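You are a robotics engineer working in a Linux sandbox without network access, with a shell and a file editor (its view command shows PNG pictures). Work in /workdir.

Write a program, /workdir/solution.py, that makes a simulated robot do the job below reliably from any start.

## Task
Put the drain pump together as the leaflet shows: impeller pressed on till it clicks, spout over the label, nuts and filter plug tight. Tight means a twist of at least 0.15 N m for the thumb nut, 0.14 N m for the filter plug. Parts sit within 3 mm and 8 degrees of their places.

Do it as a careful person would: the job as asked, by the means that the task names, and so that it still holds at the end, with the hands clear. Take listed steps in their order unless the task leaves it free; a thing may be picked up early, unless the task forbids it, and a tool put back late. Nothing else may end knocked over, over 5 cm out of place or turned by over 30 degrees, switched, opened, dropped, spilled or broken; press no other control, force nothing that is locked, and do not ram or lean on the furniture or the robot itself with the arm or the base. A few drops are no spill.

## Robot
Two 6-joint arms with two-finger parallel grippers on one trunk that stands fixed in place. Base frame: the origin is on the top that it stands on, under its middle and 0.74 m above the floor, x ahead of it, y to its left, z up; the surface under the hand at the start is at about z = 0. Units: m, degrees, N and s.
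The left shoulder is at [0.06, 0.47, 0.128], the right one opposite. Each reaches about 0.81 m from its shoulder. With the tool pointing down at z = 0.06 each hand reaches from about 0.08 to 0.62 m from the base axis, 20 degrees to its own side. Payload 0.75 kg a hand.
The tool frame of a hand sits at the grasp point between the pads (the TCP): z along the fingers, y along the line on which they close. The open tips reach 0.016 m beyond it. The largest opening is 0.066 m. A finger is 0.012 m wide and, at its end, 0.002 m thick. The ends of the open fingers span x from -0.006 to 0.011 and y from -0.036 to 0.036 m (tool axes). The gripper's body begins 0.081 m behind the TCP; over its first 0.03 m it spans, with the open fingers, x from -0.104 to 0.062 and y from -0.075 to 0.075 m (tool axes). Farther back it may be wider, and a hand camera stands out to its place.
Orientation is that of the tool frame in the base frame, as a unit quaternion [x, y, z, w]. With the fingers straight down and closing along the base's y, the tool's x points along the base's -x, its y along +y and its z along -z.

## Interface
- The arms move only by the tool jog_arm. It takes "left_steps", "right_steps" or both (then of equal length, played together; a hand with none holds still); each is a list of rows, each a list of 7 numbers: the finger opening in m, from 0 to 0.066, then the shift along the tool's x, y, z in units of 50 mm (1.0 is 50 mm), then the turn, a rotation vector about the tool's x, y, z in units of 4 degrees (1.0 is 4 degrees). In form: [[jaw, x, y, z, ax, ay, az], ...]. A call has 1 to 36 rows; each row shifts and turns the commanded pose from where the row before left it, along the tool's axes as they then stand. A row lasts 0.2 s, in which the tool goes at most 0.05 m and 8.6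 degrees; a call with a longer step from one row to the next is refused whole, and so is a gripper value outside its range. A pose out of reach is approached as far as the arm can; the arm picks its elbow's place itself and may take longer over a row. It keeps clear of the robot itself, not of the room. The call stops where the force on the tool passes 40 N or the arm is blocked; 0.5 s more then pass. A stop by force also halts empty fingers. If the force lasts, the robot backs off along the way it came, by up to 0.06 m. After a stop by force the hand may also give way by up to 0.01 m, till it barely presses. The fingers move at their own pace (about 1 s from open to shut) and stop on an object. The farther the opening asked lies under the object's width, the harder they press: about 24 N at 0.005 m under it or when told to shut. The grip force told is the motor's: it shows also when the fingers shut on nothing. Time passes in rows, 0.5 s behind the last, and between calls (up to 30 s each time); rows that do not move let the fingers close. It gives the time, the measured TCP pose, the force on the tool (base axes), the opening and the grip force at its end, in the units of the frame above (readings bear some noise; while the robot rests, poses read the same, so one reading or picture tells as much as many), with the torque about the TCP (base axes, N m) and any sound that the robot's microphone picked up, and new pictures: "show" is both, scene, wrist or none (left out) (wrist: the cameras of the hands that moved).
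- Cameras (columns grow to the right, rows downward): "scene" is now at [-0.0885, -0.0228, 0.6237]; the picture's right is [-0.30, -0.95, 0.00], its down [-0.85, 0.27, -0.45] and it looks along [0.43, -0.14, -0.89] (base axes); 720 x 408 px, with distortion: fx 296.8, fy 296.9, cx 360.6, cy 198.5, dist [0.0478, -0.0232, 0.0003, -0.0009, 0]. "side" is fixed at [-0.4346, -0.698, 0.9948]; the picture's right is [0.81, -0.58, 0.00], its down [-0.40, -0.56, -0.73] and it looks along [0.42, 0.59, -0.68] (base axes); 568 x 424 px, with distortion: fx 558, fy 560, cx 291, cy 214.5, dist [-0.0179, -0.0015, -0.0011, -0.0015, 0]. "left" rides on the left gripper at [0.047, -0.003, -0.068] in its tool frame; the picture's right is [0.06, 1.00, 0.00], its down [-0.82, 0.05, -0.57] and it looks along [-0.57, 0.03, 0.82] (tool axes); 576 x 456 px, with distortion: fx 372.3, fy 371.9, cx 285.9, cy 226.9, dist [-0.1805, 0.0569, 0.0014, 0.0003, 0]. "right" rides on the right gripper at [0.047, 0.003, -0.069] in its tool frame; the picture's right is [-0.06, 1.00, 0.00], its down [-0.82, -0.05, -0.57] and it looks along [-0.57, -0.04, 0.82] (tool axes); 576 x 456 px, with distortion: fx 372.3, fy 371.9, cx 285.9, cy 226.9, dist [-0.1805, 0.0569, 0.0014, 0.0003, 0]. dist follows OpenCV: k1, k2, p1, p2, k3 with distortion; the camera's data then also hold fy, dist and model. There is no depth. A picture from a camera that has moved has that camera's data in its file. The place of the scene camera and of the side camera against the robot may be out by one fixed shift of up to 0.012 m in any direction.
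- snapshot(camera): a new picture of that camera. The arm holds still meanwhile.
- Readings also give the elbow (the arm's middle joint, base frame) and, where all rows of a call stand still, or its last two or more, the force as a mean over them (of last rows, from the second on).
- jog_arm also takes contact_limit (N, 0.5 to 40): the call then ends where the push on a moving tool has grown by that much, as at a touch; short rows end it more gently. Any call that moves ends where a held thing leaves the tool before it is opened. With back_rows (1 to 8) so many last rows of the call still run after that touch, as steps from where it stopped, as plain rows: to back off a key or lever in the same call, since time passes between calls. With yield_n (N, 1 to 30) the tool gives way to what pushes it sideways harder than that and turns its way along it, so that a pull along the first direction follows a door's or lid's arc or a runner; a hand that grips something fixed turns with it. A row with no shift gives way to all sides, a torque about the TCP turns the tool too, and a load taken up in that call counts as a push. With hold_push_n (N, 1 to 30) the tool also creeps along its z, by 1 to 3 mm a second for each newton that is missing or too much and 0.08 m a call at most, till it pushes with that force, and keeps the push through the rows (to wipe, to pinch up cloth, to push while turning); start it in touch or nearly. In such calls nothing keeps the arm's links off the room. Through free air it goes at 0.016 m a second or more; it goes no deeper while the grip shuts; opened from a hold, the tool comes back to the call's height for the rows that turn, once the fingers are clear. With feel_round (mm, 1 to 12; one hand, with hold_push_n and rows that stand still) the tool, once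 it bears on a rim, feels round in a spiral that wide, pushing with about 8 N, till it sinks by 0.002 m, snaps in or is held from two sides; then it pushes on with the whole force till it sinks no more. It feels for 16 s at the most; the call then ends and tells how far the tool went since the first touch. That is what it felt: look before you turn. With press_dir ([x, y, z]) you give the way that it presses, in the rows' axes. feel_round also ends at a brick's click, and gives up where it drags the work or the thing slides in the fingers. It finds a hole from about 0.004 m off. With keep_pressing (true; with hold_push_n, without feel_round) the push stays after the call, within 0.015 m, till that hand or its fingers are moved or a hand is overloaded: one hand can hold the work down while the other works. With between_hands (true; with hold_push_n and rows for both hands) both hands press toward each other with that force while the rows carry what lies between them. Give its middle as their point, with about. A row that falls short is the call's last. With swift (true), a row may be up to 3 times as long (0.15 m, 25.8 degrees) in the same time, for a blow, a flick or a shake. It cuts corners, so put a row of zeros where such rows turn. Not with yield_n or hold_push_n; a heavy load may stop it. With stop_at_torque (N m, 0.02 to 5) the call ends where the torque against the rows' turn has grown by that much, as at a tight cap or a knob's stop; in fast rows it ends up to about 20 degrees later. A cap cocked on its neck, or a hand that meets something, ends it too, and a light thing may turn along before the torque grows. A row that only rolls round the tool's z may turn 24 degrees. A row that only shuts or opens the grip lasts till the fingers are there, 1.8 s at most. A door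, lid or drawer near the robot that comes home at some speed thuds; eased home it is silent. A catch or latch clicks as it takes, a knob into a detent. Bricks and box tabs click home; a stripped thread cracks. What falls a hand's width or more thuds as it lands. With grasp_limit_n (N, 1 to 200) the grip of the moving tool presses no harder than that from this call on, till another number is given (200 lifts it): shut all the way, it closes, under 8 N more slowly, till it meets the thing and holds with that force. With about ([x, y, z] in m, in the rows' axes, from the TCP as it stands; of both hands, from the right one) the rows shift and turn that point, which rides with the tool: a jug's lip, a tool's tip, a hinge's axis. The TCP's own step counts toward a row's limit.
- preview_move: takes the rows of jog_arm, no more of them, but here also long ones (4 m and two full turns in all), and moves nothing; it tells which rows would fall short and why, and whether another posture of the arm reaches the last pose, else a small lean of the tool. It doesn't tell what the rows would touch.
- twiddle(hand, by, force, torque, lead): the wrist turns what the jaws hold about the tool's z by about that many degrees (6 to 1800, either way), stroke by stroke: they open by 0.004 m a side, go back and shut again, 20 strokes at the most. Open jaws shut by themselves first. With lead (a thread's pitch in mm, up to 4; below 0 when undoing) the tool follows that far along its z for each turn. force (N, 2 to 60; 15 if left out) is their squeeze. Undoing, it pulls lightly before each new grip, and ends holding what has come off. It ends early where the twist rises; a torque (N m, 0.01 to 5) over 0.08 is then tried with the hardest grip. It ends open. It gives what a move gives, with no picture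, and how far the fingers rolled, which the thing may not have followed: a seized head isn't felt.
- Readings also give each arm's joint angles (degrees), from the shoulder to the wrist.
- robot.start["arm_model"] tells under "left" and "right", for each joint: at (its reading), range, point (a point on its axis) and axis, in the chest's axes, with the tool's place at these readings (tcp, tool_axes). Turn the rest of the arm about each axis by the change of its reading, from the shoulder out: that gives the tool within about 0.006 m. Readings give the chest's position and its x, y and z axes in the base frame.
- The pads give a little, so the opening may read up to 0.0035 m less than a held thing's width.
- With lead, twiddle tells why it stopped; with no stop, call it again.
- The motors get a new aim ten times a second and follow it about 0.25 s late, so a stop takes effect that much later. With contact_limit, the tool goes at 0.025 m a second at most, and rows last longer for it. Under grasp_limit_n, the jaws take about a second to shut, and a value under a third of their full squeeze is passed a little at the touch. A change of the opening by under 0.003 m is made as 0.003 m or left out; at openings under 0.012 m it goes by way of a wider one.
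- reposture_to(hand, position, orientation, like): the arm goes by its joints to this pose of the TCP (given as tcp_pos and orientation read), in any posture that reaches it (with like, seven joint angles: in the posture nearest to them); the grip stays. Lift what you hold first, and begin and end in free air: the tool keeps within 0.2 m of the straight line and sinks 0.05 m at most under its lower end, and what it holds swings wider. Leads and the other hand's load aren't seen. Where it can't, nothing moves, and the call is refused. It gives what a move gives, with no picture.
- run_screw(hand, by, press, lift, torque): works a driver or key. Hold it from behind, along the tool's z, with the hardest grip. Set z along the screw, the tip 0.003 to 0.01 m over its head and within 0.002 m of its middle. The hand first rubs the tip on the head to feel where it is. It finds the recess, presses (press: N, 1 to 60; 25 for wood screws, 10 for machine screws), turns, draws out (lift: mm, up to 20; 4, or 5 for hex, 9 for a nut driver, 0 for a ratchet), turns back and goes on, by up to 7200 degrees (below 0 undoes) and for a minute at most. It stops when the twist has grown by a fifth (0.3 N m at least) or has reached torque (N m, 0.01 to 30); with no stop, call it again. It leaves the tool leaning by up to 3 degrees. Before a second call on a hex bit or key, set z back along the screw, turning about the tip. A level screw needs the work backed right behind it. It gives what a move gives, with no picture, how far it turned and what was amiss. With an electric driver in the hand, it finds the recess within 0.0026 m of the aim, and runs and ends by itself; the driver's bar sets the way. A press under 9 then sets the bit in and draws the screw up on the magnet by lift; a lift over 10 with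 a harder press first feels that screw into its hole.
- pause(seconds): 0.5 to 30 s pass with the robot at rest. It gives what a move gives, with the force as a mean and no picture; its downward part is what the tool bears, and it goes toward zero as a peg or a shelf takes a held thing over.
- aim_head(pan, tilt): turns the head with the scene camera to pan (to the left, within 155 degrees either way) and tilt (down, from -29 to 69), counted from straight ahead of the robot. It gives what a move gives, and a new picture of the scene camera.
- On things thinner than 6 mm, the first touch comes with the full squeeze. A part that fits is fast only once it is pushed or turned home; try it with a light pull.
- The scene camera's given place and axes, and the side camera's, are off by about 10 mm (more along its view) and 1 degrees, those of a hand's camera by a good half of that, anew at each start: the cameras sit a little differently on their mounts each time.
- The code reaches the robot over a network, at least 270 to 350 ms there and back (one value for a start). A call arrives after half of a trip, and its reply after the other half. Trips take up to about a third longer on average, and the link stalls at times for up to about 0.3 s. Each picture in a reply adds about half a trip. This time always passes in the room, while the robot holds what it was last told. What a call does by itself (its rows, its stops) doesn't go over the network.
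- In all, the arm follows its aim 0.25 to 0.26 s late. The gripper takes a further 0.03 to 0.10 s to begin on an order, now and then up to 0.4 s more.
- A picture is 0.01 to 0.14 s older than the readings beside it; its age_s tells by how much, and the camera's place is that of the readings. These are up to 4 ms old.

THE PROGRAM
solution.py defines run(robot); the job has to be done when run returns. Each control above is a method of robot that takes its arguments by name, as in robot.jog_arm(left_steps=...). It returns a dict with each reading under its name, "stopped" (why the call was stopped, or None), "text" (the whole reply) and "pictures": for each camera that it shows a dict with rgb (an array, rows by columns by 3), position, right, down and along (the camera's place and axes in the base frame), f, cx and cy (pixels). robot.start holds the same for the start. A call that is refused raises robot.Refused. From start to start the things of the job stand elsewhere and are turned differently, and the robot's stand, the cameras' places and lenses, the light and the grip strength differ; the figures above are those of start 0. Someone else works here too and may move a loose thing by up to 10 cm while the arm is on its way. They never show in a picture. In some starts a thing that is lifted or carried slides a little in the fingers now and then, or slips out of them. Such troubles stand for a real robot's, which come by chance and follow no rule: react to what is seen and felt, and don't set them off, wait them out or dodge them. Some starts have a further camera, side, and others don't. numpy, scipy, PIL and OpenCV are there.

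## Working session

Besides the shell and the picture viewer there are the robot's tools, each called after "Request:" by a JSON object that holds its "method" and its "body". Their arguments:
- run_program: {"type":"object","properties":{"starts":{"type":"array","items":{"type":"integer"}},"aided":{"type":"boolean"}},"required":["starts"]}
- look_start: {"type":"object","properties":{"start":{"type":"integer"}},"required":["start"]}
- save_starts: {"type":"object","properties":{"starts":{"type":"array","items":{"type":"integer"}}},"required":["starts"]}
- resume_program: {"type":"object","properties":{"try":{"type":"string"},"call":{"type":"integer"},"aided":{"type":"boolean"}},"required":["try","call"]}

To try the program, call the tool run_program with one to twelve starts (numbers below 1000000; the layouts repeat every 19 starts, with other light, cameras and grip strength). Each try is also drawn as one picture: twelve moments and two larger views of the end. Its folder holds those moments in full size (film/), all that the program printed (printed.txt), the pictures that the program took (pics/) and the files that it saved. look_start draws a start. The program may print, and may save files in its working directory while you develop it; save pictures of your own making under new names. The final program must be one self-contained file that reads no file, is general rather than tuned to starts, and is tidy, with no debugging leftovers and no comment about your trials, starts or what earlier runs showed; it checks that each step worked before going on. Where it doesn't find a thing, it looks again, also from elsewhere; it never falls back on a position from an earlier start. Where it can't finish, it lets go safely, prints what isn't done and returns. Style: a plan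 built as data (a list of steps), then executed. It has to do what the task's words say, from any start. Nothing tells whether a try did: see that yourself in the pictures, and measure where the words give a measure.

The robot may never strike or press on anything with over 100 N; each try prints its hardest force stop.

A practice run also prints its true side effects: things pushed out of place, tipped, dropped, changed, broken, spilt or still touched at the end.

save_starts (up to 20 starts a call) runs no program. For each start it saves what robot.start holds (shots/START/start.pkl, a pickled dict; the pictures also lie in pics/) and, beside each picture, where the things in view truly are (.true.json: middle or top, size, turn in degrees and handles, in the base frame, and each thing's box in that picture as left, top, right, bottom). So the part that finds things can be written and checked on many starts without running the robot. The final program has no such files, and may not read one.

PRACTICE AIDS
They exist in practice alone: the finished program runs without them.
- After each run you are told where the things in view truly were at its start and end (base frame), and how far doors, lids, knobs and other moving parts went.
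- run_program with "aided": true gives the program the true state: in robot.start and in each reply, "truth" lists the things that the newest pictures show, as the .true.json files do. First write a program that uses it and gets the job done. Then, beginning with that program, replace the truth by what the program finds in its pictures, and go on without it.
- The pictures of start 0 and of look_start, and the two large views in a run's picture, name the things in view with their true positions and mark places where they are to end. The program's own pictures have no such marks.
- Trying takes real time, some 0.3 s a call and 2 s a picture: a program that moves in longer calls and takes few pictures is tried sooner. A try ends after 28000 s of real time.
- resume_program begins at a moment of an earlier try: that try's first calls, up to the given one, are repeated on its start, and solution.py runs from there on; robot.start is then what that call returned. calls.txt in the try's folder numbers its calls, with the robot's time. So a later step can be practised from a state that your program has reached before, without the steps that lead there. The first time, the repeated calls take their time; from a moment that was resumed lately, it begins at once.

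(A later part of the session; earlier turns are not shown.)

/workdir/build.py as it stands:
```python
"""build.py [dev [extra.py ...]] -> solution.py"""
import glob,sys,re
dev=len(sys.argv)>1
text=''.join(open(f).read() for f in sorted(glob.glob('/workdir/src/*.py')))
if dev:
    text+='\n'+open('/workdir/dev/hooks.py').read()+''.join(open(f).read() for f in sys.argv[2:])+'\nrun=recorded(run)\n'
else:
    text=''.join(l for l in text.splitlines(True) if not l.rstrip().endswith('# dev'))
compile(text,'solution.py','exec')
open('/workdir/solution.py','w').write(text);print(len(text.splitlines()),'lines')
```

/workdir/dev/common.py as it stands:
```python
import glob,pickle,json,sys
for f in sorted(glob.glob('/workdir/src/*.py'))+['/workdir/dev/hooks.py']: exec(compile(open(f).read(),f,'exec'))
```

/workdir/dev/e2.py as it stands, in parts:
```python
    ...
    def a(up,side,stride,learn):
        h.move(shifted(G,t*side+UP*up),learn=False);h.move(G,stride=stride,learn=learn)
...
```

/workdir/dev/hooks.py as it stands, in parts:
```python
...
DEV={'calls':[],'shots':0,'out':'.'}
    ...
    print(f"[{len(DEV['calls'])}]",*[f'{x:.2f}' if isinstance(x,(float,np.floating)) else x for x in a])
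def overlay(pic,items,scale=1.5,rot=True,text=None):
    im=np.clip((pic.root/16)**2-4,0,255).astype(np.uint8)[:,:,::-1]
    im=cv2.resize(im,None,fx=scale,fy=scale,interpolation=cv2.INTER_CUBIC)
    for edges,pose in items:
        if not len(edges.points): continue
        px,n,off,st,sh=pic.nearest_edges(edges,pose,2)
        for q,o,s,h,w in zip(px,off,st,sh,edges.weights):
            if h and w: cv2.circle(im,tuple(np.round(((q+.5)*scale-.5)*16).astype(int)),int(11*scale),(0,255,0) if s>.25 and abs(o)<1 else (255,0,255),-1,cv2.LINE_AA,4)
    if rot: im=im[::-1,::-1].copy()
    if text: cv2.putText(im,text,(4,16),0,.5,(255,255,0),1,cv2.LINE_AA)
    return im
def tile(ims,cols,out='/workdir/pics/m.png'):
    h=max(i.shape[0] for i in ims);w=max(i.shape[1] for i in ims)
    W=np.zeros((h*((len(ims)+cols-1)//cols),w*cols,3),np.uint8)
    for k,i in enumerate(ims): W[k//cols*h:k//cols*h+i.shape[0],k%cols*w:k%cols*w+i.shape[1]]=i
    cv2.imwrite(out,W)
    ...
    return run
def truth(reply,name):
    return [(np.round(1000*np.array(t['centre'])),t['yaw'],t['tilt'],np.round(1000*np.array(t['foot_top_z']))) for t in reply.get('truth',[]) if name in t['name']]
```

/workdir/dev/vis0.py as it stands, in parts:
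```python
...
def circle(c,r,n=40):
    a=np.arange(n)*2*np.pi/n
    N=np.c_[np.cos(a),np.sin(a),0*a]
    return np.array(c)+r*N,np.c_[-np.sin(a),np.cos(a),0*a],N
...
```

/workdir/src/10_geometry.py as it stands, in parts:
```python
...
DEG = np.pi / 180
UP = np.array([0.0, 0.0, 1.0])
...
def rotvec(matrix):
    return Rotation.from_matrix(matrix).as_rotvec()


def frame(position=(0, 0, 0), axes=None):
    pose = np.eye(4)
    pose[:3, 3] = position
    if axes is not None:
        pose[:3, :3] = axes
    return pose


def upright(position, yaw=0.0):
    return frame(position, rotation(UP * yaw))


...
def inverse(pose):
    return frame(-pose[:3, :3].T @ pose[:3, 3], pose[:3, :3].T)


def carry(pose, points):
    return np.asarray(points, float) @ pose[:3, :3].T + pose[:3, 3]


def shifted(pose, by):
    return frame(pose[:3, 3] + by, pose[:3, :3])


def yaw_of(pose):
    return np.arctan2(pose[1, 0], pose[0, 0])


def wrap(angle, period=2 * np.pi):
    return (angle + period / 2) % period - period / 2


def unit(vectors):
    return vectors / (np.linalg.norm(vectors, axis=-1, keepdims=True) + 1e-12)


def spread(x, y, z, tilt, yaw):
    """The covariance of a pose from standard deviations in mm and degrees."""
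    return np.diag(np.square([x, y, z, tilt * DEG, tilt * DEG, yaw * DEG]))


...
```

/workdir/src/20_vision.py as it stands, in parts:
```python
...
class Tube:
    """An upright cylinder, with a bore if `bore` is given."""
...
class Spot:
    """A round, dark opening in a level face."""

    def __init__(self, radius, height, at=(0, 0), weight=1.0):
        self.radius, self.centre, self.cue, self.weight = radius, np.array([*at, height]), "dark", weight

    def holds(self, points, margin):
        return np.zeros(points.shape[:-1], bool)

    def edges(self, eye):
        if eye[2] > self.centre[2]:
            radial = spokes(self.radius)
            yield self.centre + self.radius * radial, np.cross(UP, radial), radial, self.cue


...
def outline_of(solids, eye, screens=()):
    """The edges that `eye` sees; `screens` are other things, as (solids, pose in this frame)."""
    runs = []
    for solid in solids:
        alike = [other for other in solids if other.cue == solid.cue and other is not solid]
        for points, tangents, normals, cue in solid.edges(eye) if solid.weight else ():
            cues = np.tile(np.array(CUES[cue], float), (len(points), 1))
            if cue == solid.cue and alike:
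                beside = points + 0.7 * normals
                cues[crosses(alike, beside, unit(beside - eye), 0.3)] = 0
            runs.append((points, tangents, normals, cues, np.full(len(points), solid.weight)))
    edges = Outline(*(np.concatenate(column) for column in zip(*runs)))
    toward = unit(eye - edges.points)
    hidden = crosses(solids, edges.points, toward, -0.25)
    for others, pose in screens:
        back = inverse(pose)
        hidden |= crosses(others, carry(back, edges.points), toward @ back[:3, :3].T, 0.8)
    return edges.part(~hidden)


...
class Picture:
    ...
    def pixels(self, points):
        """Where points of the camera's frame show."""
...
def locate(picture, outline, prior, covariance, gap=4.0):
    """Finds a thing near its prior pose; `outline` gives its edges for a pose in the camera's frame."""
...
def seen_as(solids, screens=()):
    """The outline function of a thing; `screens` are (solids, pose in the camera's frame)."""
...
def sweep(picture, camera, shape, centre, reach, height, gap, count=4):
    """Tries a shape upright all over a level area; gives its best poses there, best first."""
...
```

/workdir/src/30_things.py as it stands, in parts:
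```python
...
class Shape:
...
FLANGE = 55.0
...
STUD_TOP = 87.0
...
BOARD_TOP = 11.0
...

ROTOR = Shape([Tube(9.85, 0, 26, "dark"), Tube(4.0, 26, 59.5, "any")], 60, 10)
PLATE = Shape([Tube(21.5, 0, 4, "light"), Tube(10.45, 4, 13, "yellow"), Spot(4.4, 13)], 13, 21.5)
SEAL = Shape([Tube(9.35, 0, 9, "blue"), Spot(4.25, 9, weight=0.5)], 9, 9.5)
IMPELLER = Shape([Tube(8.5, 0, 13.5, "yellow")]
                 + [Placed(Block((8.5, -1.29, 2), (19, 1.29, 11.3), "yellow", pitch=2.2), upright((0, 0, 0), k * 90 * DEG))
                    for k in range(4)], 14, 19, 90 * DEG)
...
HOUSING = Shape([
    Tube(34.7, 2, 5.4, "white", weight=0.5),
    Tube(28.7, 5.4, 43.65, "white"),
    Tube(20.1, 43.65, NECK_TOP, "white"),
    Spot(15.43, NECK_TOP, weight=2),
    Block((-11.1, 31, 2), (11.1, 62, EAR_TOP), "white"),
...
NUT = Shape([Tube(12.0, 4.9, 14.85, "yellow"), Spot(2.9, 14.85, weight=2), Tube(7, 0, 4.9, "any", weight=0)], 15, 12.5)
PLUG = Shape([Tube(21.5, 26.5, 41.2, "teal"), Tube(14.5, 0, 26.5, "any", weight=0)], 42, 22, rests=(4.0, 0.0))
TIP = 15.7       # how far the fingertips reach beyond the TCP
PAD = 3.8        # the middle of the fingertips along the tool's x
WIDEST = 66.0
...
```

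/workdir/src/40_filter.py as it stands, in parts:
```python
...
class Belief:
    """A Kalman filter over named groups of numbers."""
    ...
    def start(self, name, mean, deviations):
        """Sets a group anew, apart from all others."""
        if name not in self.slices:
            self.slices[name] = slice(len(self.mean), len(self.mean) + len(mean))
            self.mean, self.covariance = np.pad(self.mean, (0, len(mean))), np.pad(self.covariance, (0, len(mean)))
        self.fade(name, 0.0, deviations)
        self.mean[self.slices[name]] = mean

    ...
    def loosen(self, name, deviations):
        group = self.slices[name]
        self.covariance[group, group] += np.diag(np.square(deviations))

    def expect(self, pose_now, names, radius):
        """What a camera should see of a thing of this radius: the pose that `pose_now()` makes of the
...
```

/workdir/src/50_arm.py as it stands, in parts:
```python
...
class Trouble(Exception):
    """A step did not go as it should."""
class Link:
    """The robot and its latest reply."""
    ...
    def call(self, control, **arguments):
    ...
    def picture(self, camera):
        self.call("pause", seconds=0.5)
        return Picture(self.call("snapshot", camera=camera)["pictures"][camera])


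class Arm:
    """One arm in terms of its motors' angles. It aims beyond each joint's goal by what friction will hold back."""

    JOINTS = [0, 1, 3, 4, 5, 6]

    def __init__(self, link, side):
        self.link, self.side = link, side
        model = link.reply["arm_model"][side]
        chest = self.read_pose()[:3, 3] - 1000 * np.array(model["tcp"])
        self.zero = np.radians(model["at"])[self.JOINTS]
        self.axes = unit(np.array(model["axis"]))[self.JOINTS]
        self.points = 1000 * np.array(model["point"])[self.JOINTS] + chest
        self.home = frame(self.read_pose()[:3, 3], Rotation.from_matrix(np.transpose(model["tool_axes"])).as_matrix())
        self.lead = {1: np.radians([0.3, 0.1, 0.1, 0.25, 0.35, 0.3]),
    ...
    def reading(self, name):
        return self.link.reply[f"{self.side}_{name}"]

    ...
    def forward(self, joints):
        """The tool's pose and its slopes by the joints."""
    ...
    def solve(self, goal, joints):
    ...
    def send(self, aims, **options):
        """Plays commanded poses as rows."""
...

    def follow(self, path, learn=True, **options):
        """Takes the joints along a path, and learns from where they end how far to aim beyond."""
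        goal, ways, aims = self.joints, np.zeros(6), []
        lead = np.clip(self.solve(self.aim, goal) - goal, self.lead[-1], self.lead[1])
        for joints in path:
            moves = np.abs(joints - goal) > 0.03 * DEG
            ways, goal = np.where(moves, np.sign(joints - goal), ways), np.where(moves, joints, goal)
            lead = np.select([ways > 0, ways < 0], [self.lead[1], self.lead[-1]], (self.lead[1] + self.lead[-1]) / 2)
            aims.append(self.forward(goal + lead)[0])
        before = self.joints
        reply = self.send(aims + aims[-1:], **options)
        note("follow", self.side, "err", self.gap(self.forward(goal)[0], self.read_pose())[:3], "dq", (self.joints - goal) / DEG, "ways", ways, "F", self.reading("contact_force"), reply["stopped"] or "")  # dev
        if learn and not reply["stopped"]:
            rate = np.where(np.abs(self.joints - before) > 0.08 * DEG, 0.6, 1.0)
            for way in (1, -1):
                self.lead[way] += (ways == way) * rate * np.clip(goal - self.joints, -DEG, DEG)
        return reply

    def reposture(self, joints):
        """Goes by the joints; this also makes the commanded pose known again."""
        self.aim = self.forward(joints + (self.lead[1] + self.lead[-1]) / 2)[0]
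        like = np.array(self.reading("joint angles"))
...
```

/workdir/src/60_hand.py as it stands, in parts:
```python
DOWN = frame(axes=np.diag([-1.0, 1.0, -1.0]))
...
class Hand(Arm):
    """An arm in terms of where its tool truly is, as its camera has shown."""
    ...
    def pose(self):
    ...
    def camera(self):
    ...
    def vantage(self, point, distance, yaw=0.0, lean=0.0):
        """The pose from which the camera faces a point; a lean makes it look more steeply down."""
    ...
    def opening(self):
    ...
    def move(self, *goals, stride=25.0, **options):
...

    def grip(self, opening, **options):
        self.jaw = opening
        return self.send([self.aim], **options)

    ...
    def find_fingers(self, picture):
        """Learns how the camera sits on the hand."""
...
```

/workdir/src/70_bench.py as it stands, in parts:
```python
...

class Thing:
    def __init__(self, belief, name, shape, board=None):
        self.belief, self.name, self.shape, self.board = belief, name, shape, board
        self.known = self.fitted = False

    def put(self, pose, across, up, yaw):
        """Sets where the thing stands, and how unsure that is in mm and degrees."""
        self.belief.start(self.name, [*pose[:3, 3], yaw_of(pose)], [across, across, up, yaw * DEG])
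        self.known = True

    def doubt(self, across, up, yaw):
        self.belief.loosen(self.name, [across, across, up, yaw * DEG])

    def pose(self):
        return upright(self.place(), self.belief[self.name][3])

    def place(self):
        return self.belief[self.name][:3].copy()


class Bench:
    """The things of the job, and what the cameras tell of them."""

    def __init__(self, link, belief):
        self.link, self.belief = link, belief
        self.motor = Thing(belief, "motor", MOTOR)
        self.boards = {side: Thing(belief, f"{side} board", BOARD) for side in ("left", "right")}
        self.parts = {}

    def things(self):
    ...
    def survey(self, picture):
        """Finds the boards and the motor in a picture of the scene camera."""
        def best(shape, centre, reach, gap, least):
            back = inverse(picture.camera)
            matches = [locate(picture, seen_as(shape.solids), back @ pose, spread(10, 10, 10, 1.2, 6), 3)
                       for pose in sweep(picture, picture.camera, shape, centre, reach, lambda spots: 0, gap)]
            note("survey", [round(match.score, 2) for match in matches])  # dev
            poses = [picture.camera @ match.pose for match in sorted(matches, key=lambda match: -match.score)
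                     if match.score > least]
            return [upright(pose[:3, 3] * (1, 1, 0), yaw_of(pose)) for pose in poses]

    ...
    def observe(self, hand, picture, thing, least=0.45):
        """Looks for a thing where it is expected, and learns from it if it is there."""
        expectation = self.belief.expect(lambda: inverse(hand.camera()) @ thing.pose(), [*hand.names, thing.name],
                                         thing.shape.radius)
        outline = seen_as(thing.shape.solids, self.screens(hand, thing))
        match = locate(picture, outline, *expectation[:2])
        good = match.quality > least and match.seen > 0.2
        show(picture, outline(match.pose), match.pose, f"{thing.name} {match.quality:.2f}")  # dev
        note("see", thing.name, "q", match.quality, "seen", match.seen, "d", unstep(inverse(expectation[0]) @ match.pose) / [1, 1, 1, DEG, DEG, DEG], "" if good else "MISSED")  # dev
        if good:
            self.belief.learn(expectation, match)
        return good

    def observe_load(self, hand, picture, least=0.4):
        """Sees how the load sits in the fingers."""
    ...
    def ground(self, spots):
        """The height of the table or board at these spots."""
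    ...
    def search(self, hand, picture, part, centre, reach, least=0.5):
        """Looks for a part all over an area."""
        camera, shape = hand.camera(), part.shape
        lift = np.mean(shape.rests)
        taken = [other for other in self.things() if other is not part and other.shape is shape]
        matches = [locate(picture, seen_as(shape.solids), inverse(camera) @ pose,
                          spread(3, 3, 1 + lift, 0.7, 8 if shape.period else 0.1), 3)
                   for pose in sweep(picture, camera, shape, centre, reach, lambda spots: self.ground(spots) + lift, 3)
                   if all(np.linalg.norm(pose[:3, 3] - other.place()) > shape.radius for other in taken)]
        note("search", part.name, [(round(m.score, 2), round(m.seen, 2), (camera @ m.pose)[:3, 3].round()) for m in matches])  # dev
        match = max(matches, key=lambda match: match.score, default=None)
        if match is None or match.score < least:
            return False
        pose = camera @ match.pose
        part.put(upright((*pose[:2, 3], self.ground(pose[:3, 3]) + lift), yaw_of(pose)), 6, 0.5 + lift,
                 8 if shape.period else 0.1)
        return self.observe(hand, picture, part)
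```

View /workdir/runs/008_start14/film.png

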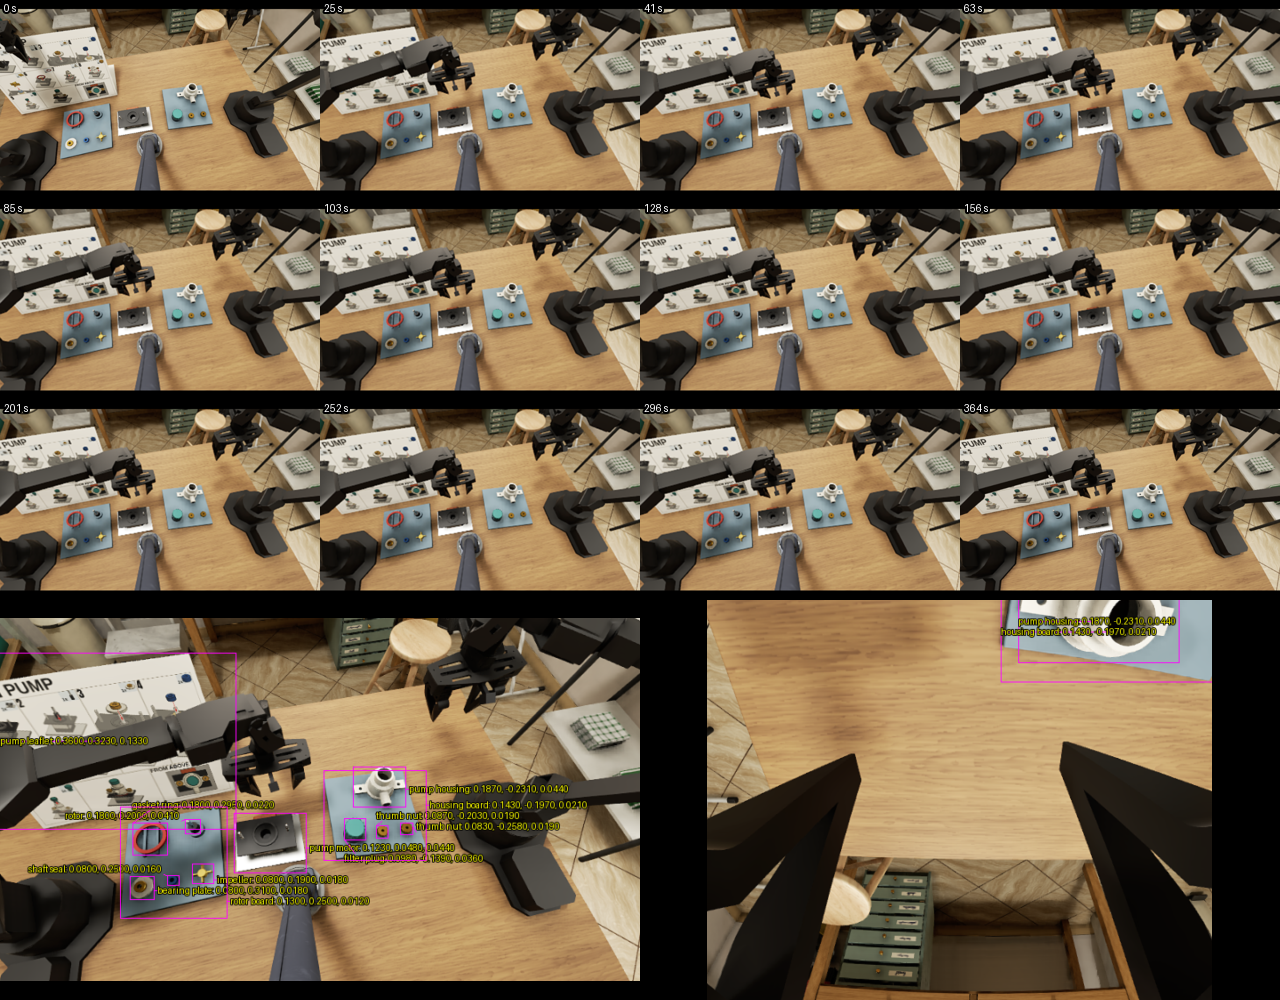

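```bash
cd /workdir/dev && cat > v3.py <<'E'
from common import *
ims=[]
for s in (0,14):
    d=pickle.load(open(f'../shots/{s}/start.pkl','rb'));pic=Picture(d['pictures']['side'])
    im=cv2.resize(d['pictures']['side']['rgb'][:,:,::-1],None,fx=1.6,fy=1.6,interpolation=cv2.INTER_CUBIC)
    for z in range(0,501,100):
        q=pic.pixels(carry(inverse(pic.camera),(0,0,z)))*1.6;cv2.circle(im,tuple(q.astype(int)),3,(0,0,255),-1)
    ims.append(im)
tile(ims,2)
E
python3 v3.py
```

```text
(no output)
```

View /workdir/pics/m.png

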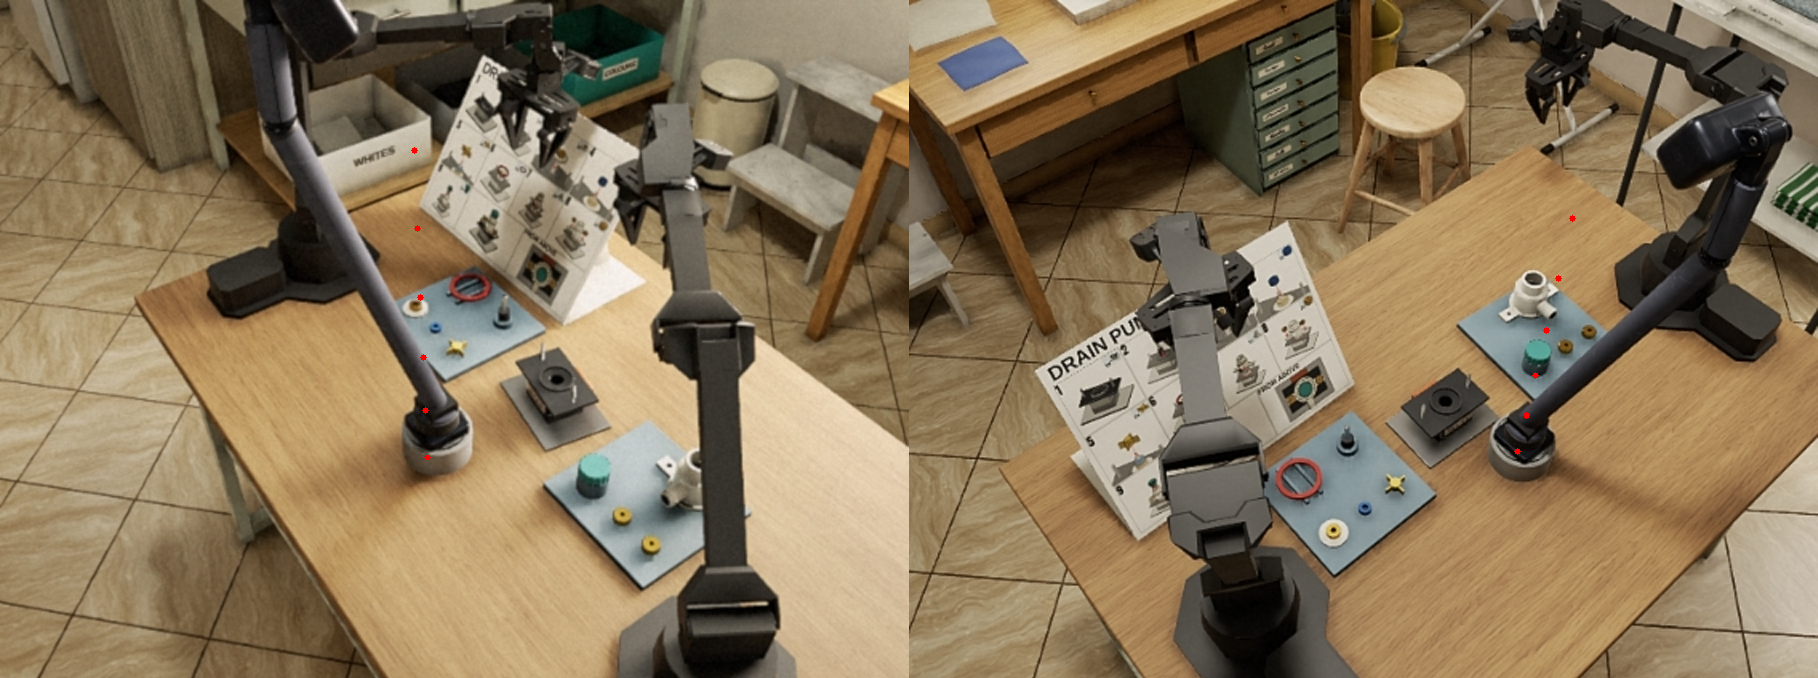

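```bash
cd /workdir
cat > dev/e3.py <<'E'

def run(robot):
    global note
    note=lambda *a:None
    link,belief=Link(robot),Belief()
    H={s:Hand(link,belief,s) for s in('left','right')};bench=Bench(link,belief)
    for h in H.values(): h.find_fingers(Picture(robot.start['pictures'][h.side]))
    bench.survey(Picture(robot.start['pictures']['scene']))
    for s,h in H.items():
        park=shifted(DOWN,(230,340 if s=='left' else -340,220))
        h.move(shifted(DOWN,(*park[:2,3],max(220,h.pose()[2,3]))),park,learn=False);r=h.reposture(h.joints)
    h=H['right'];M=bench.motor;Bd=bench.boards['right']
    for yaw,lean,d in((60,15,220),(90,0,180),(20,25,180)):
        h.move(h.vantage(M.place()+(0,0,55),d,yaw*DEG,lean*DEG));p=h.picture();bench.observe(h,p,M)
    h.jaw=0;G=shifted(DOWN,carry(M.pose(),(-28,-25,55+TIP)));h.move(shifted(G,(0,0,70)));h.move(shifted(G,(0,0,10)));h.move(shifted(G,(0,0,-3)),stride=2,learn=False)
    out=[]
    def rec(tag):
        r=link.call('pause',seconds=1);q=h.joints;J=h.forward(q)[1];e=h.solve(h.aim,q)-q;F=np.array(r['right_mean force']) if 'right_mean force' in r else np.array(r['right_contact_force'])
        out.append((e,F,J,q));print(tag,'e',e/DEG,'F',F,'T',r['right_wrist_torque'],'pos',(h.pose()-G)[:3,3],'tilt',rotvec((h.pose()@inverse(G))[:3,:3])/DEG)
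    rec('touch');q0=h.solve(h.aim,h.joints);J=h.forward(h.joints)[1];print(J[:3]/1000)
    A=h.aim.copy()
    for d in(5,10,15,20): h.send([shifted(A,(0,0,-d))]*2);rec(f'cart{d}')
    h.move(shifted(G,(0,0,10)),learn=False);h.move(shifted(G,(0,0,-3)),stride=2,learn=False);rec('touch');q0=h.solve(h.aim,h.joints)
    for f in(5,10,15,20): h.send([h.forward(q0+J[:3].T@(0,0,-f)/1000/250)[0]]*2);rec(f'jt{f}')
    h.move(shifted(G,(0,0,10)),learn=False);h.move(shifted(G,(0,0,0)),stride=2,learn=False);rec('touch')
    r=h.send([h.aim]*10,hold_push_n=15);print(r['text'][-700:]);rec('hold15')
    h.send([shifted(h.aim,(0,0,30))]);rec('up30')
    h.reposture(h.joints);rec('rep')
    h.jaw=66;h.move(shifted(G,(0,0,100)),learn=False)
    h.move(h.vantage(Bd.place()+(0,0,11),260,0,15*DEG));p=h.picture();bench.observe(h,p,Bd)
    for name,shape in(('housing',HOUSING),('plug',PLUG),('nut',NUT),('nut2',NUT)):
        part=bench.parts[name]=Thing(belief,name,shape,Bd);t=time.time();ok=bench.search(h,p,part,Bd.place(),140);print(name,ok,part.known and part.place(),time.time()-t)
    part=bench.parts['plug'];G=lambda up:shifted(DOWN,part.place()+(0,0,30+TIP+up))
    for up in(60,20): h.move(G(up));p=h.picture();bench.observe(h,p,Bd);bench.observe(h,p,part)
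    h.move(G(0),stride=3);print('q',h.joints/DEG,link.reply['t'])
    for by in(50,360,-200):
        r=link.call('twiddle',hand='right',by=by,force=10);print([l for l in r['text'].split('\n') if not l.startswith(('left','chest','head'))],(h.pose()-G(0))[:3,3])
E
python3 build.py dev dev/e3.py
```

```text
998 lines
```

Request:
{"method": "run_program", "body": {"starts": [7], "aided": true}}

```text
start 7: the program ran to its end; ended at 220 s after 59 calls; force stops 0; side effects: none; picture: runs/009_start7/film.png
truly, at the start (base frame, m): pump motor middle [0.193, 0.0, 0.044], turned -96.0 degrees; rotor middle [0.23, 0.15, 0.041], turned -90.0 degrees; bearing plate middle [0.13, 0.26, 0.018], turned -90.0 degrees; shaft seal middle [0.13, 0.2, 0.016], turned -90.0 degrees; gasket ring middle [0.23, 0.245, 0.022], turned -90.0 degrees; pump housing middle [0.244, -0.261, 0.044], turned -86.0 degrees; impeller middle [0.13, 0.14, 0.018], turned -90.0 degrees; thumb nut middle [0.141, -0.248, 0.019], turned 4.0 degrees; thumb nut middle [0.145, -0.303, 0.019], turned 4.0 degrees; filter plug middle [0.141, -0.183, 0.036], turned 4.0 degrees; pump leaflet middle [0.407, 0.34, 0.133], turned -90.0 degrees; rotor board middle [0.18, 0.2, 0.012], turned -90.0 degrees; housing board middle [0.195, -0.235, 0.021], turned -86.0 degrees
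truly, at the end (base frame, m): pump motor middle [0.193, 0.0, 0.044], turned -96.0 degrees; rotor middle [0.23, 0.15, 0.041], turned -90.0 degrees; bearing plate middle [0.13, 0.26, 0.018], turned -90.0 degrees; shaft seal middle [0.13, 0.2, 0.016], turned -90.0 degrees; gasket ring middle [0.23, 0.245, 0.022], turned -90.0 degrees; pump housing middle [0.269, -0.213, 0.044], turned -61.0 degrees; impeller middle [0.13, 0.14, 0.018], turned -90.0 degrees; thumb nut middle [0.171, -0.246, 0.019], turned 30.0 degrees; thumb nut middle [0.198, -0.293, 0.019], turned 29.0 degrees; filter plug middle [0.143, -0.187, 0.036], turned 42.0 degrees; housing board middle [0.214, -0.21, 0.021], turned -60.0 degrees; pump leaflet middle [0.407, 0.34, 0.133], turned -90.0 degrees; rotor board middle [0.18, 0.2, 0.012], turned -90.0 degrees
torque: [-0.08, 0.15, -0.03]
right_grip_width: 0.0
right_gripper_force: 21.9
right_joint angles: [79.1, 25.0, 0.0, 85.7, -3.7, 67.5, 77.7]
right_elbow: [0.0941, -0.293, 0.3751]
right joints allow a turn about the tool's z of: [90.0, -250.0]
chest position: [-0.0001, 0.0001, 0.1281]
chest axes: [[1.0, 0.0, 0.0001], [0.0, 1.0, 0.0], [-0.0001, 0.0, 1.0]]
head pan, tilt: [-2.4, 60.3]
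hold15 e [-0.2  -0.1  -0.45  0.36  0.49 -0.15] F [-0.9  -3.62 12.5 ] T [-0.04, 0.15, 0.02] pos [0.12 1.4  1.31] tilt [ 0.45 -0.21  0.06]
up30 e [-0.2  -1.9  -1.78  0.36  1.26 -0.29] F [-0.15 -1.3  -2.45] T [0.19, -0.08, 0.01] pos [-1.29 -3.47 10.12] tilt [-1.84  0.38  0.19]
rep e [-0.03 -1.23 -0.59 -0.06  0.17  0.17] F [-0.7  -1.72 -1.48] T [0.11, -0.07, 0.02] pos [-1.82 -3.56 10.17] tilt [-1.87  0.52  0.28]
housing True [ 248.85 -259.56   11.05] 28.609903573989868
plug True [ 135.92 -181.45   13.77] 0.5030193328857422
nut True [ 135.02 -246.68   10.99] 0.47933268547058105
nut2 True [ 138.27 -301.44   10.99] 0.4255506992340088
q [ 76.23  -1.7  126.3   -3.39  53.99  74.49] 128.3
['t: 135.9', 'right_tcp_pos: [0.1414, -0.1791, 0.0572]', 'right_orientation: [0.389, 0.921, 0.016, 0.021]', 'right_contact_force: [0.4, 0.1, 1.1]', 'right_mean force: [-0.07, 0.48, 1.01]', 'right_wrist_torque: [-0.04, 0.01, 0.01]', 'right_grip_width: 0.065', 'right_gripper_force: 0.1', 'right_joint angles: [76.2, -1.5, 0.0, 126.7, -3.3, 53.4, 123.8]', 'right_elbow: [0.0719, -0.42, 0.429]', 'fingers rolled: 50.0', 'strokes: 1'] [ 1.03 -2.19 -1.33]
['t: 186.7', 'right_tcp_pos: [0.1453, -0.1809, 0.0545]', 'right_orientation: [0.419, 0.908, 0.013, 0.018]', 'right_contact_force: [1.6, 3.8, 0.0]', 'right_mean force: [0.92, 3.48, 0.41]', 'right_wrist_torque: [-0.14, 0.06, 0.0]', 'right_grip_width: 0.0657', 'right_gripper_force: 0.0', 'right_joint angles: [75.0, -1.1, 0.0, 126.8, -2.7, 53.2, 126.1]', 'right_elbow: [0.0741, -0.4181, 0.4288]', 'fingers rolled: 360.0', 'strokes: 3'] [ 4.88 -3.82 -3.9 ]
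['t: 220.0', 'right_tcp_pos: [0.1461, -0.1832, 0.0526]', 'right_orientation: [0.369, 0.929, 0.01, 0.011]', 'right_contact_force: [0.4, 0.3, 1.4]', 'right_mean force: [0.38, 0.59, 1.21]', 'right_wrist_torque: [-0.18, 0.03, -0.01]', 'right_grip_width: 0.0655', 'right_gripper_force: 0.1', 'right_joint angles: [74.2, -1.1, 0.0, 127.3, -1.8, 52.8, 118.5]', 'right_elbow: [0.0751, -0.4181, 0.4289]', 'fingers rolled: -98.0', 'strokes: 4', 'stopped: it turns too hard, or the strokes slip, at about 0.52 N m'] [ 5.6  -5.87 -5.7 ]
```

```bash
cd /workdir && head -14 runs/009_start7/printed.txt; python3 - <<'E'
import pickle
s,c=pickle.load(open('/workdir/runs/009_start7/rec.pkl','rb'))
for n,k,r in c:
    if 'hold_push_n' in k: print({a:b for a,b in r.items() if not a.startswith(('left','right','chest','truth','text'))},r['text'][:60])
E
```

```text
touch e [-0.03  0.06 -0.13  0.09 -0.49  0.27] F [-0.31 -0.15 11.96] T [-0.21, 0.12, -0.02] pos [ 0.13 -0.16  1.19] tilt [-0.01 -0.    0.05]
[[-0.46 -0.01 -0.06 -0.18 -0.03 -0.  ]
 [ 0.1  -0.06 -0.3   0.03 -0.2  -0.  ]
 [ 0.   -0.47 -0.29 -0.01 -0.   -0.  ]]
cart5 e [-0.01  0.46  0.25  0.06 -1.18  0.32] F [-0.59 -5.1  19.07] T [-0.31, 0.22, 0.09] pos [ 0.23 -0.15  1.26] tilt [ 0.07 -0.02  0.04]
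cart10 e [-0.02  1.03  0.33  0.05 -1.49  0.37] F [-2.23 -8.61 23.08] T [-0.42, 0.25, 0.08] pos [ 0.19 -0.11  1.22] tilt [ 0.4  -0.1   0.04]
cart15 e [-0.03  1.76  0.18  0.03 -1.55  0.41] F [ -2.4  -10.28  29.08] T [-0.44, 0.3, 0.05] pos [ 0.15 -0.28  1.29] tilt [ 0.89 -0.21  0.03]
cart20 e [-0.02  2.31  0.29  0.   -1.96  0.46] F [ -3.48 -14.37  36.16] T [-0.59, 0.41, 0.11] pos [ 0.18 -0.36  1.22] tilt [ 1.14 -0.25  0.02]
touch e [ 0.16 -0.03  0.    0.06 -0.39  0.23] F [ 0.71  0.54 13.28] T [-0.23, 0.11, 0.05] pos [0.64 0.72 1.08] tilt [ 0.13 -0.03 -0.02]
jt5 e [ 0.16  0.56  0.25  0.06 -0.28  0.23] F [ 1.41  2.85 15.87] T [-0.11, 0.21, -0.01] pos [0.56 0.74 1.15] tilt [ 0.21 -0.03 -0.02]
jt10 e [ 0.16  1.16  0.48  0.07 -0.15  0.23] F [ 0.94 -0.5  17.16] T [0.12, 0.1, -0.02] pos [0.56 0.72 1.17] tilt [ 0.3  -0.05 -0.03]
jt15 e [ 0.18  1.71  0.78  0.02 -0.09  0.24] F [ 0.28 -1.83 24.57] T [0.1, 0.19, -0.04] pos [0.56 0.76 1.15] tilt [ 0.35 -0.   -0.05]
jt20 e [ 0.18  2.25  1.09  0.04 -0.09  0.24] F [ 0.82  3.2  33.37] T [-0.23, 0.33, -0.01] pos [0.56 0.68 1.15] tilt [ 0.34 -0.   -0.06]
touch e [-0.2  -0.41  0.21  0.36 -0.44 -0.14] F [-0.11 -0.29  1.84] T [-0.13, -0.01, 0.01] pos [0.14 1.34 2.06] tilt [-0.12 -0.09  0.07]
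{'stopped': None, 't': 74.1, 'head pan, tilt': [-2.4, 60.3], 'pictures': {}} t: 74.1
left_tcp_pos: [0.2273, 0.3395, 0.2227]
left_orientat
```

```bash
cd /workdir
python3 - <<'E'
s=open('src/20_vision.py').read()
s=s.replace('''    """A round, dark opening in a level face."""

    def __init__(self, radius, height, at=(0, 0), weight=1.0):
        self.radius, self.centre, self.cue, self.weight = radius, np.array([*at, height]), "dark", weight
''','''    """A round patch or opening in a level face."""

    def __init__(self, radius, height, at=(0, 0), cue="dark", weight=1.0):
        self.radius, self.centre, self.cue, self.weight = radius, np.array([*at, height]), cue, weight
''')
s=s.replace('''            yield self.centre + self.radius * radial, np.cross(UP, radial), radial, self.cue
''','''            yield self.centre + self.radius * radial, np.cross(UP, radial), radial, self.cue
''')
s=s.replace("if cue == solid.cue and alike:","if cue == solid.cue and alike and not isinstance(getattr(solid, \"solid\", solid), Spot):") if False else s
open('src/20_vision.py','w').write(s)

s=open('src/30_things.py').read()
s=s.replace('''ROTOR = Shape([Tube(9.85, 0, 26, "dark"), Tube(4.0, 26, 59.5, "any")], 60, 10)''',
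'''ROTOR = Shape([Tube(9.85, 0, 26, "dark"), Tube(4.0, 26, 58.5, "any", weight=0.5), Spot(2.9, 60, cue="any")], 60, 10)''')
open('src/30_things.py','w').write(s)

s=open('src/50_arm.py').read()
s=s.replace('''    JOINTS = [0, 1, 3, 4, 5, 6]
''','''    JOINTS = [0, 1, 3, 4, 5, 6]
    STIFFNESS = 250e3    # of a joint, in N mm a radian
''')
s=s.replace('''    def follow(self, path, learn=True, **options):
        """Takes the joints along a path, and learns from where they end how far to aim beyond."""''','''    def follow(self, path, learn=True, push=0.0, **options):
        """Takes the joints along a path, pushing down with `push` newtons.
        In free air it learns from where they end how far to aim beyond."""''')
s=s.replace('''            aims.append(self.forward(goal + lead)[0])
''','''            aims.append(self.forward(goal + lead - push * self.forward(goal)[1][2] / self.STIFFNESS)[0])
''')
s=s.replace('''            rate = np.where(np.abs(self.joints - before) > 0.08 * DEG, 0.6, 1.0)
''','''            rate = np.where(np.abs(goal - self.joints) > 0.3 * DEG, 0.8, 0.45)
''').replace('''        before = self.joints
        reply = self.send(aims''','''        reply = self.send(aims''')
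s=s.replace('''        note("follow", self.side, "err"''','''        trace("follow", self.side, "err"''')
open('src/50_arm.py','w').write(s)

s=open('src/60_hand.py').read()
s=s.replace('''    def grip(self, opening''','''    def approach(self, goal, tolerance=0.5, tries=5):
        """Comes down onto a pose, each time from the same side, until it stands close enough."""
        aside = unit(np.cross(UP, goal[:3, 3] - self.points[0]))
        for _ in range(tries):
            self.move(shifted(goal, 5 * UP + 2 * aside), goal, stride=4)
            error = (self.pose() - goal)[:3, 3]
            if np.hypot(*error[:2]) < tolerance and abs(error[2]) < 1 + tolerance:
                break
        note("approach", _ + 1, error)  # dev

    def rise(self, by, stride=8.0):
        self.move(shifted(self.pose(), by * UP), stride=stride, learn=False)

    def grip(self, opening''')
open('src/60_hand.py','w').write(s)

s=open('src/70_bench.py').read()
a=s.index('class Thing:');b=s.index('class Bench:')
s=s[:a]+'''class Thing:
    """A thing that stands upright, on the table or on its carrier."""

    def __init__(self, belief, name, shape):
        self.belief, self.name, self.shape = belief, name, shape
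        self.known, self.carrier = False, None

    def names(self):
        return [self.name] + (self.carrier.names() if self.carrier else [])

    def put(self, pose, across, up, yaw, carrier=None):
        """Sets where the thing stands, and how unsure that is in mm and degrees."""
        self.belief.start(self.name, [*pose[:3, 3], yaw_of(pose)], [across, across, up, yaw * DEG])
        self.known, self.carrier = True, carrier

    def doubt(self, across, up, yaw):
        self.belief.loosen(self.name, [across, across, up, yaw * DEG])

    def local(self):
        return upright(self.belief[self.name][:3], self.belief[self.name][3])

    def pose(self):
        return self.carrier.pose() @ self.local() if self.carrier else self.local()

    def place(self):
        return self.pose()[:3, 3]


'''+s[b:]
s=s.replace('''        expectation = self.belief.expect(lambda: inverse(hand.camera()) @ thing.pose(), [*hand.names, thing.name],
                                         thing.shape.radius)''','''        expectation = self.belief.expect(lambda: inverse(hand.camera()) @ thing.pose(), hand.names + thing.names(),
                                         thing.shape.radius)''')
s=s.replace("match.seen > 0.2","match.seen > 0.12")
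s=s.replace('''                   for pose in sweep(picture, camera, shape, centre, reach, lambda spots: self.ground(spots) + lift, 3)
''','''                   for pose in sweep(picture, camera, shape, centre, reach, lambda spots: self.ground(spots) + lift,
                                     max(3, shape.radius / 9))
''')
s=s.replace('''        matches = [locate(picture, seen_as(shape.solids), inverse(camera) @ pose,
                          spread(3, 3, 1 + lift''','''        matches = [locate(picture, seen_as(shape.solids), inverse(camera) @ pose,
                          spread(4, 4, 1 + lift''')
s=s.replace("[(round(m.score, 2), round(m.seen, 2), (camera @ m.pose)[:3, 3].round()) for m in matches]","[f'{m.score:.2f}@{(camera @ m.pose)[:2, 3].round()}' for m in matches]").replace("[round(match.score, 2) for match in matches]","np.array([match.score for match in matches])")
open('src/70_bench.py','w').write(s)

s=open('dev/hooks.py').read()
s=s.replace('''def overlay(''','''def trace(*a):
    with open(DEV['out']+'/trace.txt','a') as f: print(f"[{len(DEV['calls'])}]",*a,file=f)
class Saver(pickle.Pickler):
    def persistent_id(s,o):
        if isinstance(o,Recorder): return 'robot'
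        return s.names.get(id(o))
def checkpoint(job,index):
    with open(f"{DEV['out']}/state_{index}.pkl",'wb') as f:
        p=Saver(f);p.names={id(v):k for k,v in globals().items() if isinstance(v,type) and v.__module__==Saver.__module__ or isinstance(v,Shape)}
        p.dump((job,DEV.get('base',0)+len(DEV['calls'])))
    note('=== step',index,'call',DEV.get('base',0)+len(DEV['calls']),'t',job.link.reply['t'])
def restore(path,robot):
    u=pickle.Unpickler(open(path,'rb'))
    class U(pickle.Unpickler):
        def persistent_load(s,k): return robot if k=='robot' else globals()[k]
    job,DEV['base']=U(open(path,'rb')).load();print('restored',job.link.reply['t'],robot.start['t']);return job
def overlay(''').replace("    u=pickle.Unpickler(open(path,'rb'))\n","")
s=s[:s.index('def truth')]+'''def truth(job,name):
    T=job.link.reply.get('truth',[]);M=[t for t in T if t['name']=='pump motor']
    o=np.array(M[0]['centre'])*[1,1,0] if M else 0
    return ' | '.join(f"TRUE {'rel' if M else 'abs'} {(1000*(np.array(t['centre'])-o))[:2].round()} z {(1000*np.array(t['foot_top_z'])).round()} yaw {t['yaw']} tilt {t['tilt']}" for t in T if name.split()[-1] in t['name'] and 'board' not in t['name'])
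'''
open('dev/hooks.py','w').write(s)
E
cat > src/80_job.py <<'E'


# ---------------------------------------------------------------- the job

@dataclass
class Grip:
    """How a part is taken: the fingertips' height over its foot, and the point of the tool that its axis lies on."""
    height: float
    width: float
    force: float = 200.0
    axis: tuple = (PAD, 0.0)
    yaw: float = 0.0          # of the hand against the part, where the part is not round
    gap: float = 22.0         # how much wider the fingers open

    def tool(self, place, yaw):
        return upright(place + (self.height + TIP) * UP, yaw) @ DOWN @ frame((-self.axis[0], -self.axis[1], 0))


@dataclass
class Fitting:
    """A part and its place in the motor's frame: its foot first meets the pump at `rim` and ends at `seat`."""
    name: str
    shape: Shape
    side: str
    grip: Grip
    rim: float
    seat: float
    at: tuple = (0.0, 0.0)
    guide: str = None         # the part whose axis it goes onto
    yaw: float = 0.0          # of the hand against the motor
    push: float = 0.0


class Job:
    def __init__(self, robot):
        self.link, self.belief = Link(robot), Belief()
        self.hands = {side: Hand(self.link, self.belief, side) for side in ("left", "right")}
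        self.bench = Bench(self.link, self.belief)
        self.motor, self.parts = self.bench.motor, self.bench.parts

    # ------------------------------------------------------------ getting about

    def travel(self, hand, goal, clear=150.0):
        """Goes to a pose by way of a height at which the TCP clears everything."""
        start = hand.pose()
        if np.linalg.norm((goal - start)[:2, 3]) < 15:
            return hand.move(goal)
        height = max(clear, min(start[2, 3], goal[2, 3]))
        hand.move(*(shifted(pose, max(height - pose[2, 3], 0) * UP) for pose in (start, goal)), goal)

    def park(self, side):
        hand = self.hands[side]
        rest = shifted(DOWN, (230, 340 if side == "left" else -340, 220))
        hand.move(*(shifted(pose, max(max(hand.pose()[2, 3], 220) - pose[2, 3], 0) * UP) for pose in (hand.pose(), rest)),
                  rest, learn=False)
        hand.reposture(hand.joints)

    def survey(self):
        start = self.link.robot.start["pictures"]
        for side, hand in self.hands.items():
            hand.find_fingers(Picture(start[side]))
        for side in self.hands:
            self.park(side)
        if not self.bench.survey(Picture(start["scene"])):
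            raise Trouble("the motor and the boards are not in sight")

    def calibrate(self, side):
        hand = self.hands[side]
        inward = -1 if side == "left" else 1
        for yaw, lean, distance in ((60, 15, 220), (90, 0, 190), (20, 25, 190)):
            self.travel(hand, hand.vantage(self.motor.place() + FLANGE * UP, distance, inward * yaw * DEG, lean * DEG))
            picture = hand.picture()
            hand.find_fingers(picture)
            self.bench.observe(hand, picture, self.motor)

    def look(self, hand, anchor):
        picture = hand.picture()
        anchor.doubt(0.3, 0, 0.2)
        self.bench.observe(hand, picture, anchor)
        return picture

    # ------------------------------------------------------------ taking a part

    def find(self, hand, part):
        board = self.bench.boards[hand.side]
        self.travel(hand, hand.vantage(board.place() + BOARD_TOP * UP, 270, 0, 15 * DEG))
        picture = self.look(hand, board)
        if not self.bench.search(hand, picture, part, board.place(), 140):
            raise Trouble(f"the {part.name} is not in sight")

    def pick(self, fitting):
        hand, grip = self.hands[fitting.side], fitting.grip
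        part = self.parts.setdefault(fitting.name, Thing(self.belief, fitting.name, fitting.shape))
        board = self.bench.boards[hand.side]
        hand.jaw = WIDEST
        self.find(hand, part)

        def over(up):
            yaw = wrap(yaw_of(part.pose()) + grip.yaw, part.shape.period) if part.shape.period else 0.0
            return shifted(grip.tool(part.place(), yaw), up * UP)

        clear = part.shape.height - grip.height
        hand.jaw = min(grip.width + grip.gap, WIDEST)
        for up in (clear + 45, clear + 8):
            self.travel(hand, over(up))
            picture = self.look(hand, board)
            if not self.bench.observe(hand, picture, part) and not self.bench.search(hand, picture, part, part.place(), 120):
                raise Trouble(f"the {part.name} is gone")
        hand.approach(over(3), 1.0)
        self.bench.observe(hand, self.look(hand, board), part)
        hand.approach(over(0), 0.8)
        hand.grip(0, grasp_limit_n=grip.force)
        hand.hold = inverse(hand.pose()) @ part.pose()
        note("grip", hand.opening(), hand.reading("gripper_force"), hand.hold[:3, 3])  # dev
        hand.hold[1, 3] = grip.axis[1]
        hand.load, part.known = part, False
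        self.belief.start(hand.slip, np.zeros(6), [1, 1, 1, 2 * DEG, 2 * DEG, 2 * DEG])
        hand.rise(32, stride=5)
        self.bench.observe_load(hand, hand.picture())

    # ------------------------------------------------------------ putting it on

    def axis(self, fitting):
        return self.parts[fitting.guide].place()[:2] if fitting.guide else carry(self.motor.pose(), (*fitting.at, 0))[:2]

    def over(self, hand, fitting, foot):
        """The tool's pose that holds the load upright over its place, with its foot at this height."""
        yaw, back = yaw_of(self.motor.pose()), inverse(hand.held())
        if fitting.shape is not HOUSING:
            yaw += fitting.yaw + yaw_of(DOWN) - yaw_of(back)
        return upright((*self.axis(fitting), foot), yaw) @ back

    def foot(self, hand):
        return (hand.pose() @ hand.held())[2, 3]

    def report(self, hand, fitting, tag):  # dev
        held = hand.pose() @ hand.held()  # dev
        note(tag, "load", held[:3, 3] - self.motor.place(), "tilt", held[:2, 2] / DEG, "F", hand.reading("contact_force"), hand.reading("wrist_torque")[2], "w", hand.opening(), self.link.reply.get("sound"), truth(self, fitting.name))  # dev

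    def aim(self, hand, fitting):
        self.travel(hand, self.over(hand, fitting, max(fitting.rim, STUD_TOP) + 15), clear=hand.held()[2, 3] + 145)
        for up, tolerance in ((12, 3.0), (3, 1.0)):
            hand.approach(self.over(hand, fitting, fitting.rim + up), tolerance)
            self.belief.loosen(hand.slip, [0.3, 0.3, 0.3, 0.5 * DEG, 0.5 * DEG, 0.5 * DEG])
            self.bench.observe_load(hand, self.look(hand, self.motor))
            self.report(hand, fitting, "hover")  # dev

    def enter(self, hand, fitting, depth=5.0):
        for _ in range(6):
            hand.approach(self.over(hand, fitting, fitting.rim + 2))
            hand.move(self.over(hand, fitting, fitting.rim - depth), stride=1.5, learn=False)
            self.report(hand, fitting, "enter")  # dev
            if self.foot(hand) < fitting.rim - depth / 2:
                return
            self.bench.observe_load(hand, self.look(hand, self.motor))
            self.report(hand, fitting, "on rim")  # dev
        raise Trouble(f"the {fitting.name} does not go on")

    def press(self, hand, fitting):
        for push in np.arange(0, fitting.push + 1, 4):
            for _ in range(4):
                before = self.foot(hand)
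                hand.move(self.over(hand, fitting, max(before - (2 if push else 12), fitting.seat - 1.5)), stride=1.5, learn=False, push=push)
                self.report(hand, fitting, f"press {push}")  # dev
                if self.foot(hand) > before - 1:
                    break
            if self.foot(hand) < fitting.seat + 0.7:
                break
        hand.move(hand.pose(), learn=False)

    def release(self, hand, fitting):
        part = hand.load
        local = inverse(self.motor.pose()) @ hand.pose() @ hand.held()
        hand.grip(fitting.grip.width + 10)
        hand.load = None
        part.put(upright((*fitting.at, fitting.seat), yaw_of(local)), 0.7, 3, 5 if part.shape.period else 0.1, self.motor)
        hand.rise(max(fitting.rim, STUD_TOP) + 20 + TIP - hand.pose()[2, 3])
        hand.grip(WIDEST)
        picture = self.look(hand, self.motor)
        self.bench.observe(hand, picture, part)
        note("placed", part.local()[:3, 3], truth(self, part.name))  # dev

    def slide_on(self, fitting):
        hand = self.hands[fitting.side]
        self.pick(fitting)
        self.aim(hand, fitting)
        self.enter(hand, fitting)
        self.press(hand, fitting)
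        self.bench.observe_load(hand, self.look(hand, self.motor))
        self.report(hand, fitting, "pressed")  # dev
        self.release(hand, fitting)


PLAN = [
    ("find the motor and the boards", Job.survey),
    ("look at the motor with the left hand", Job.calibrate, "left"),
    ("rotor", Job.slide_on, Fitting("rotor", ROTOR, "left", Grip(37, 8), FLANGE, 26)),
    ("plate", Job.slide_on, Fitting("plate", PLATE, "left", Grip(6.5, 21), 86, 56, guide="rotor", push=4)),
    ("seal", Job.slide_on, Fitting("seal", SEAL, "left", Grip(2.5, 19, 5), 86, 69, guide="rotor", push=12)),
    ("impeller", Job.slide_on, Fitting("impeller", IMPELLER, "left", Grip(6.5, 17, yaw=45 * DEG, gap=12), 86, 72, guide="rotor", push=28)),
]


def run(robot):
    job = Job(robot)
    for index, (title, action, *arguments) in enumerate(PLAN):
        checkpoint(job, index)  # dev
        action(job, *arguments)
    checkpoint(job, len(PLAN))  # dev
E
python3 build.py dev
```

```text
1210 lines
```

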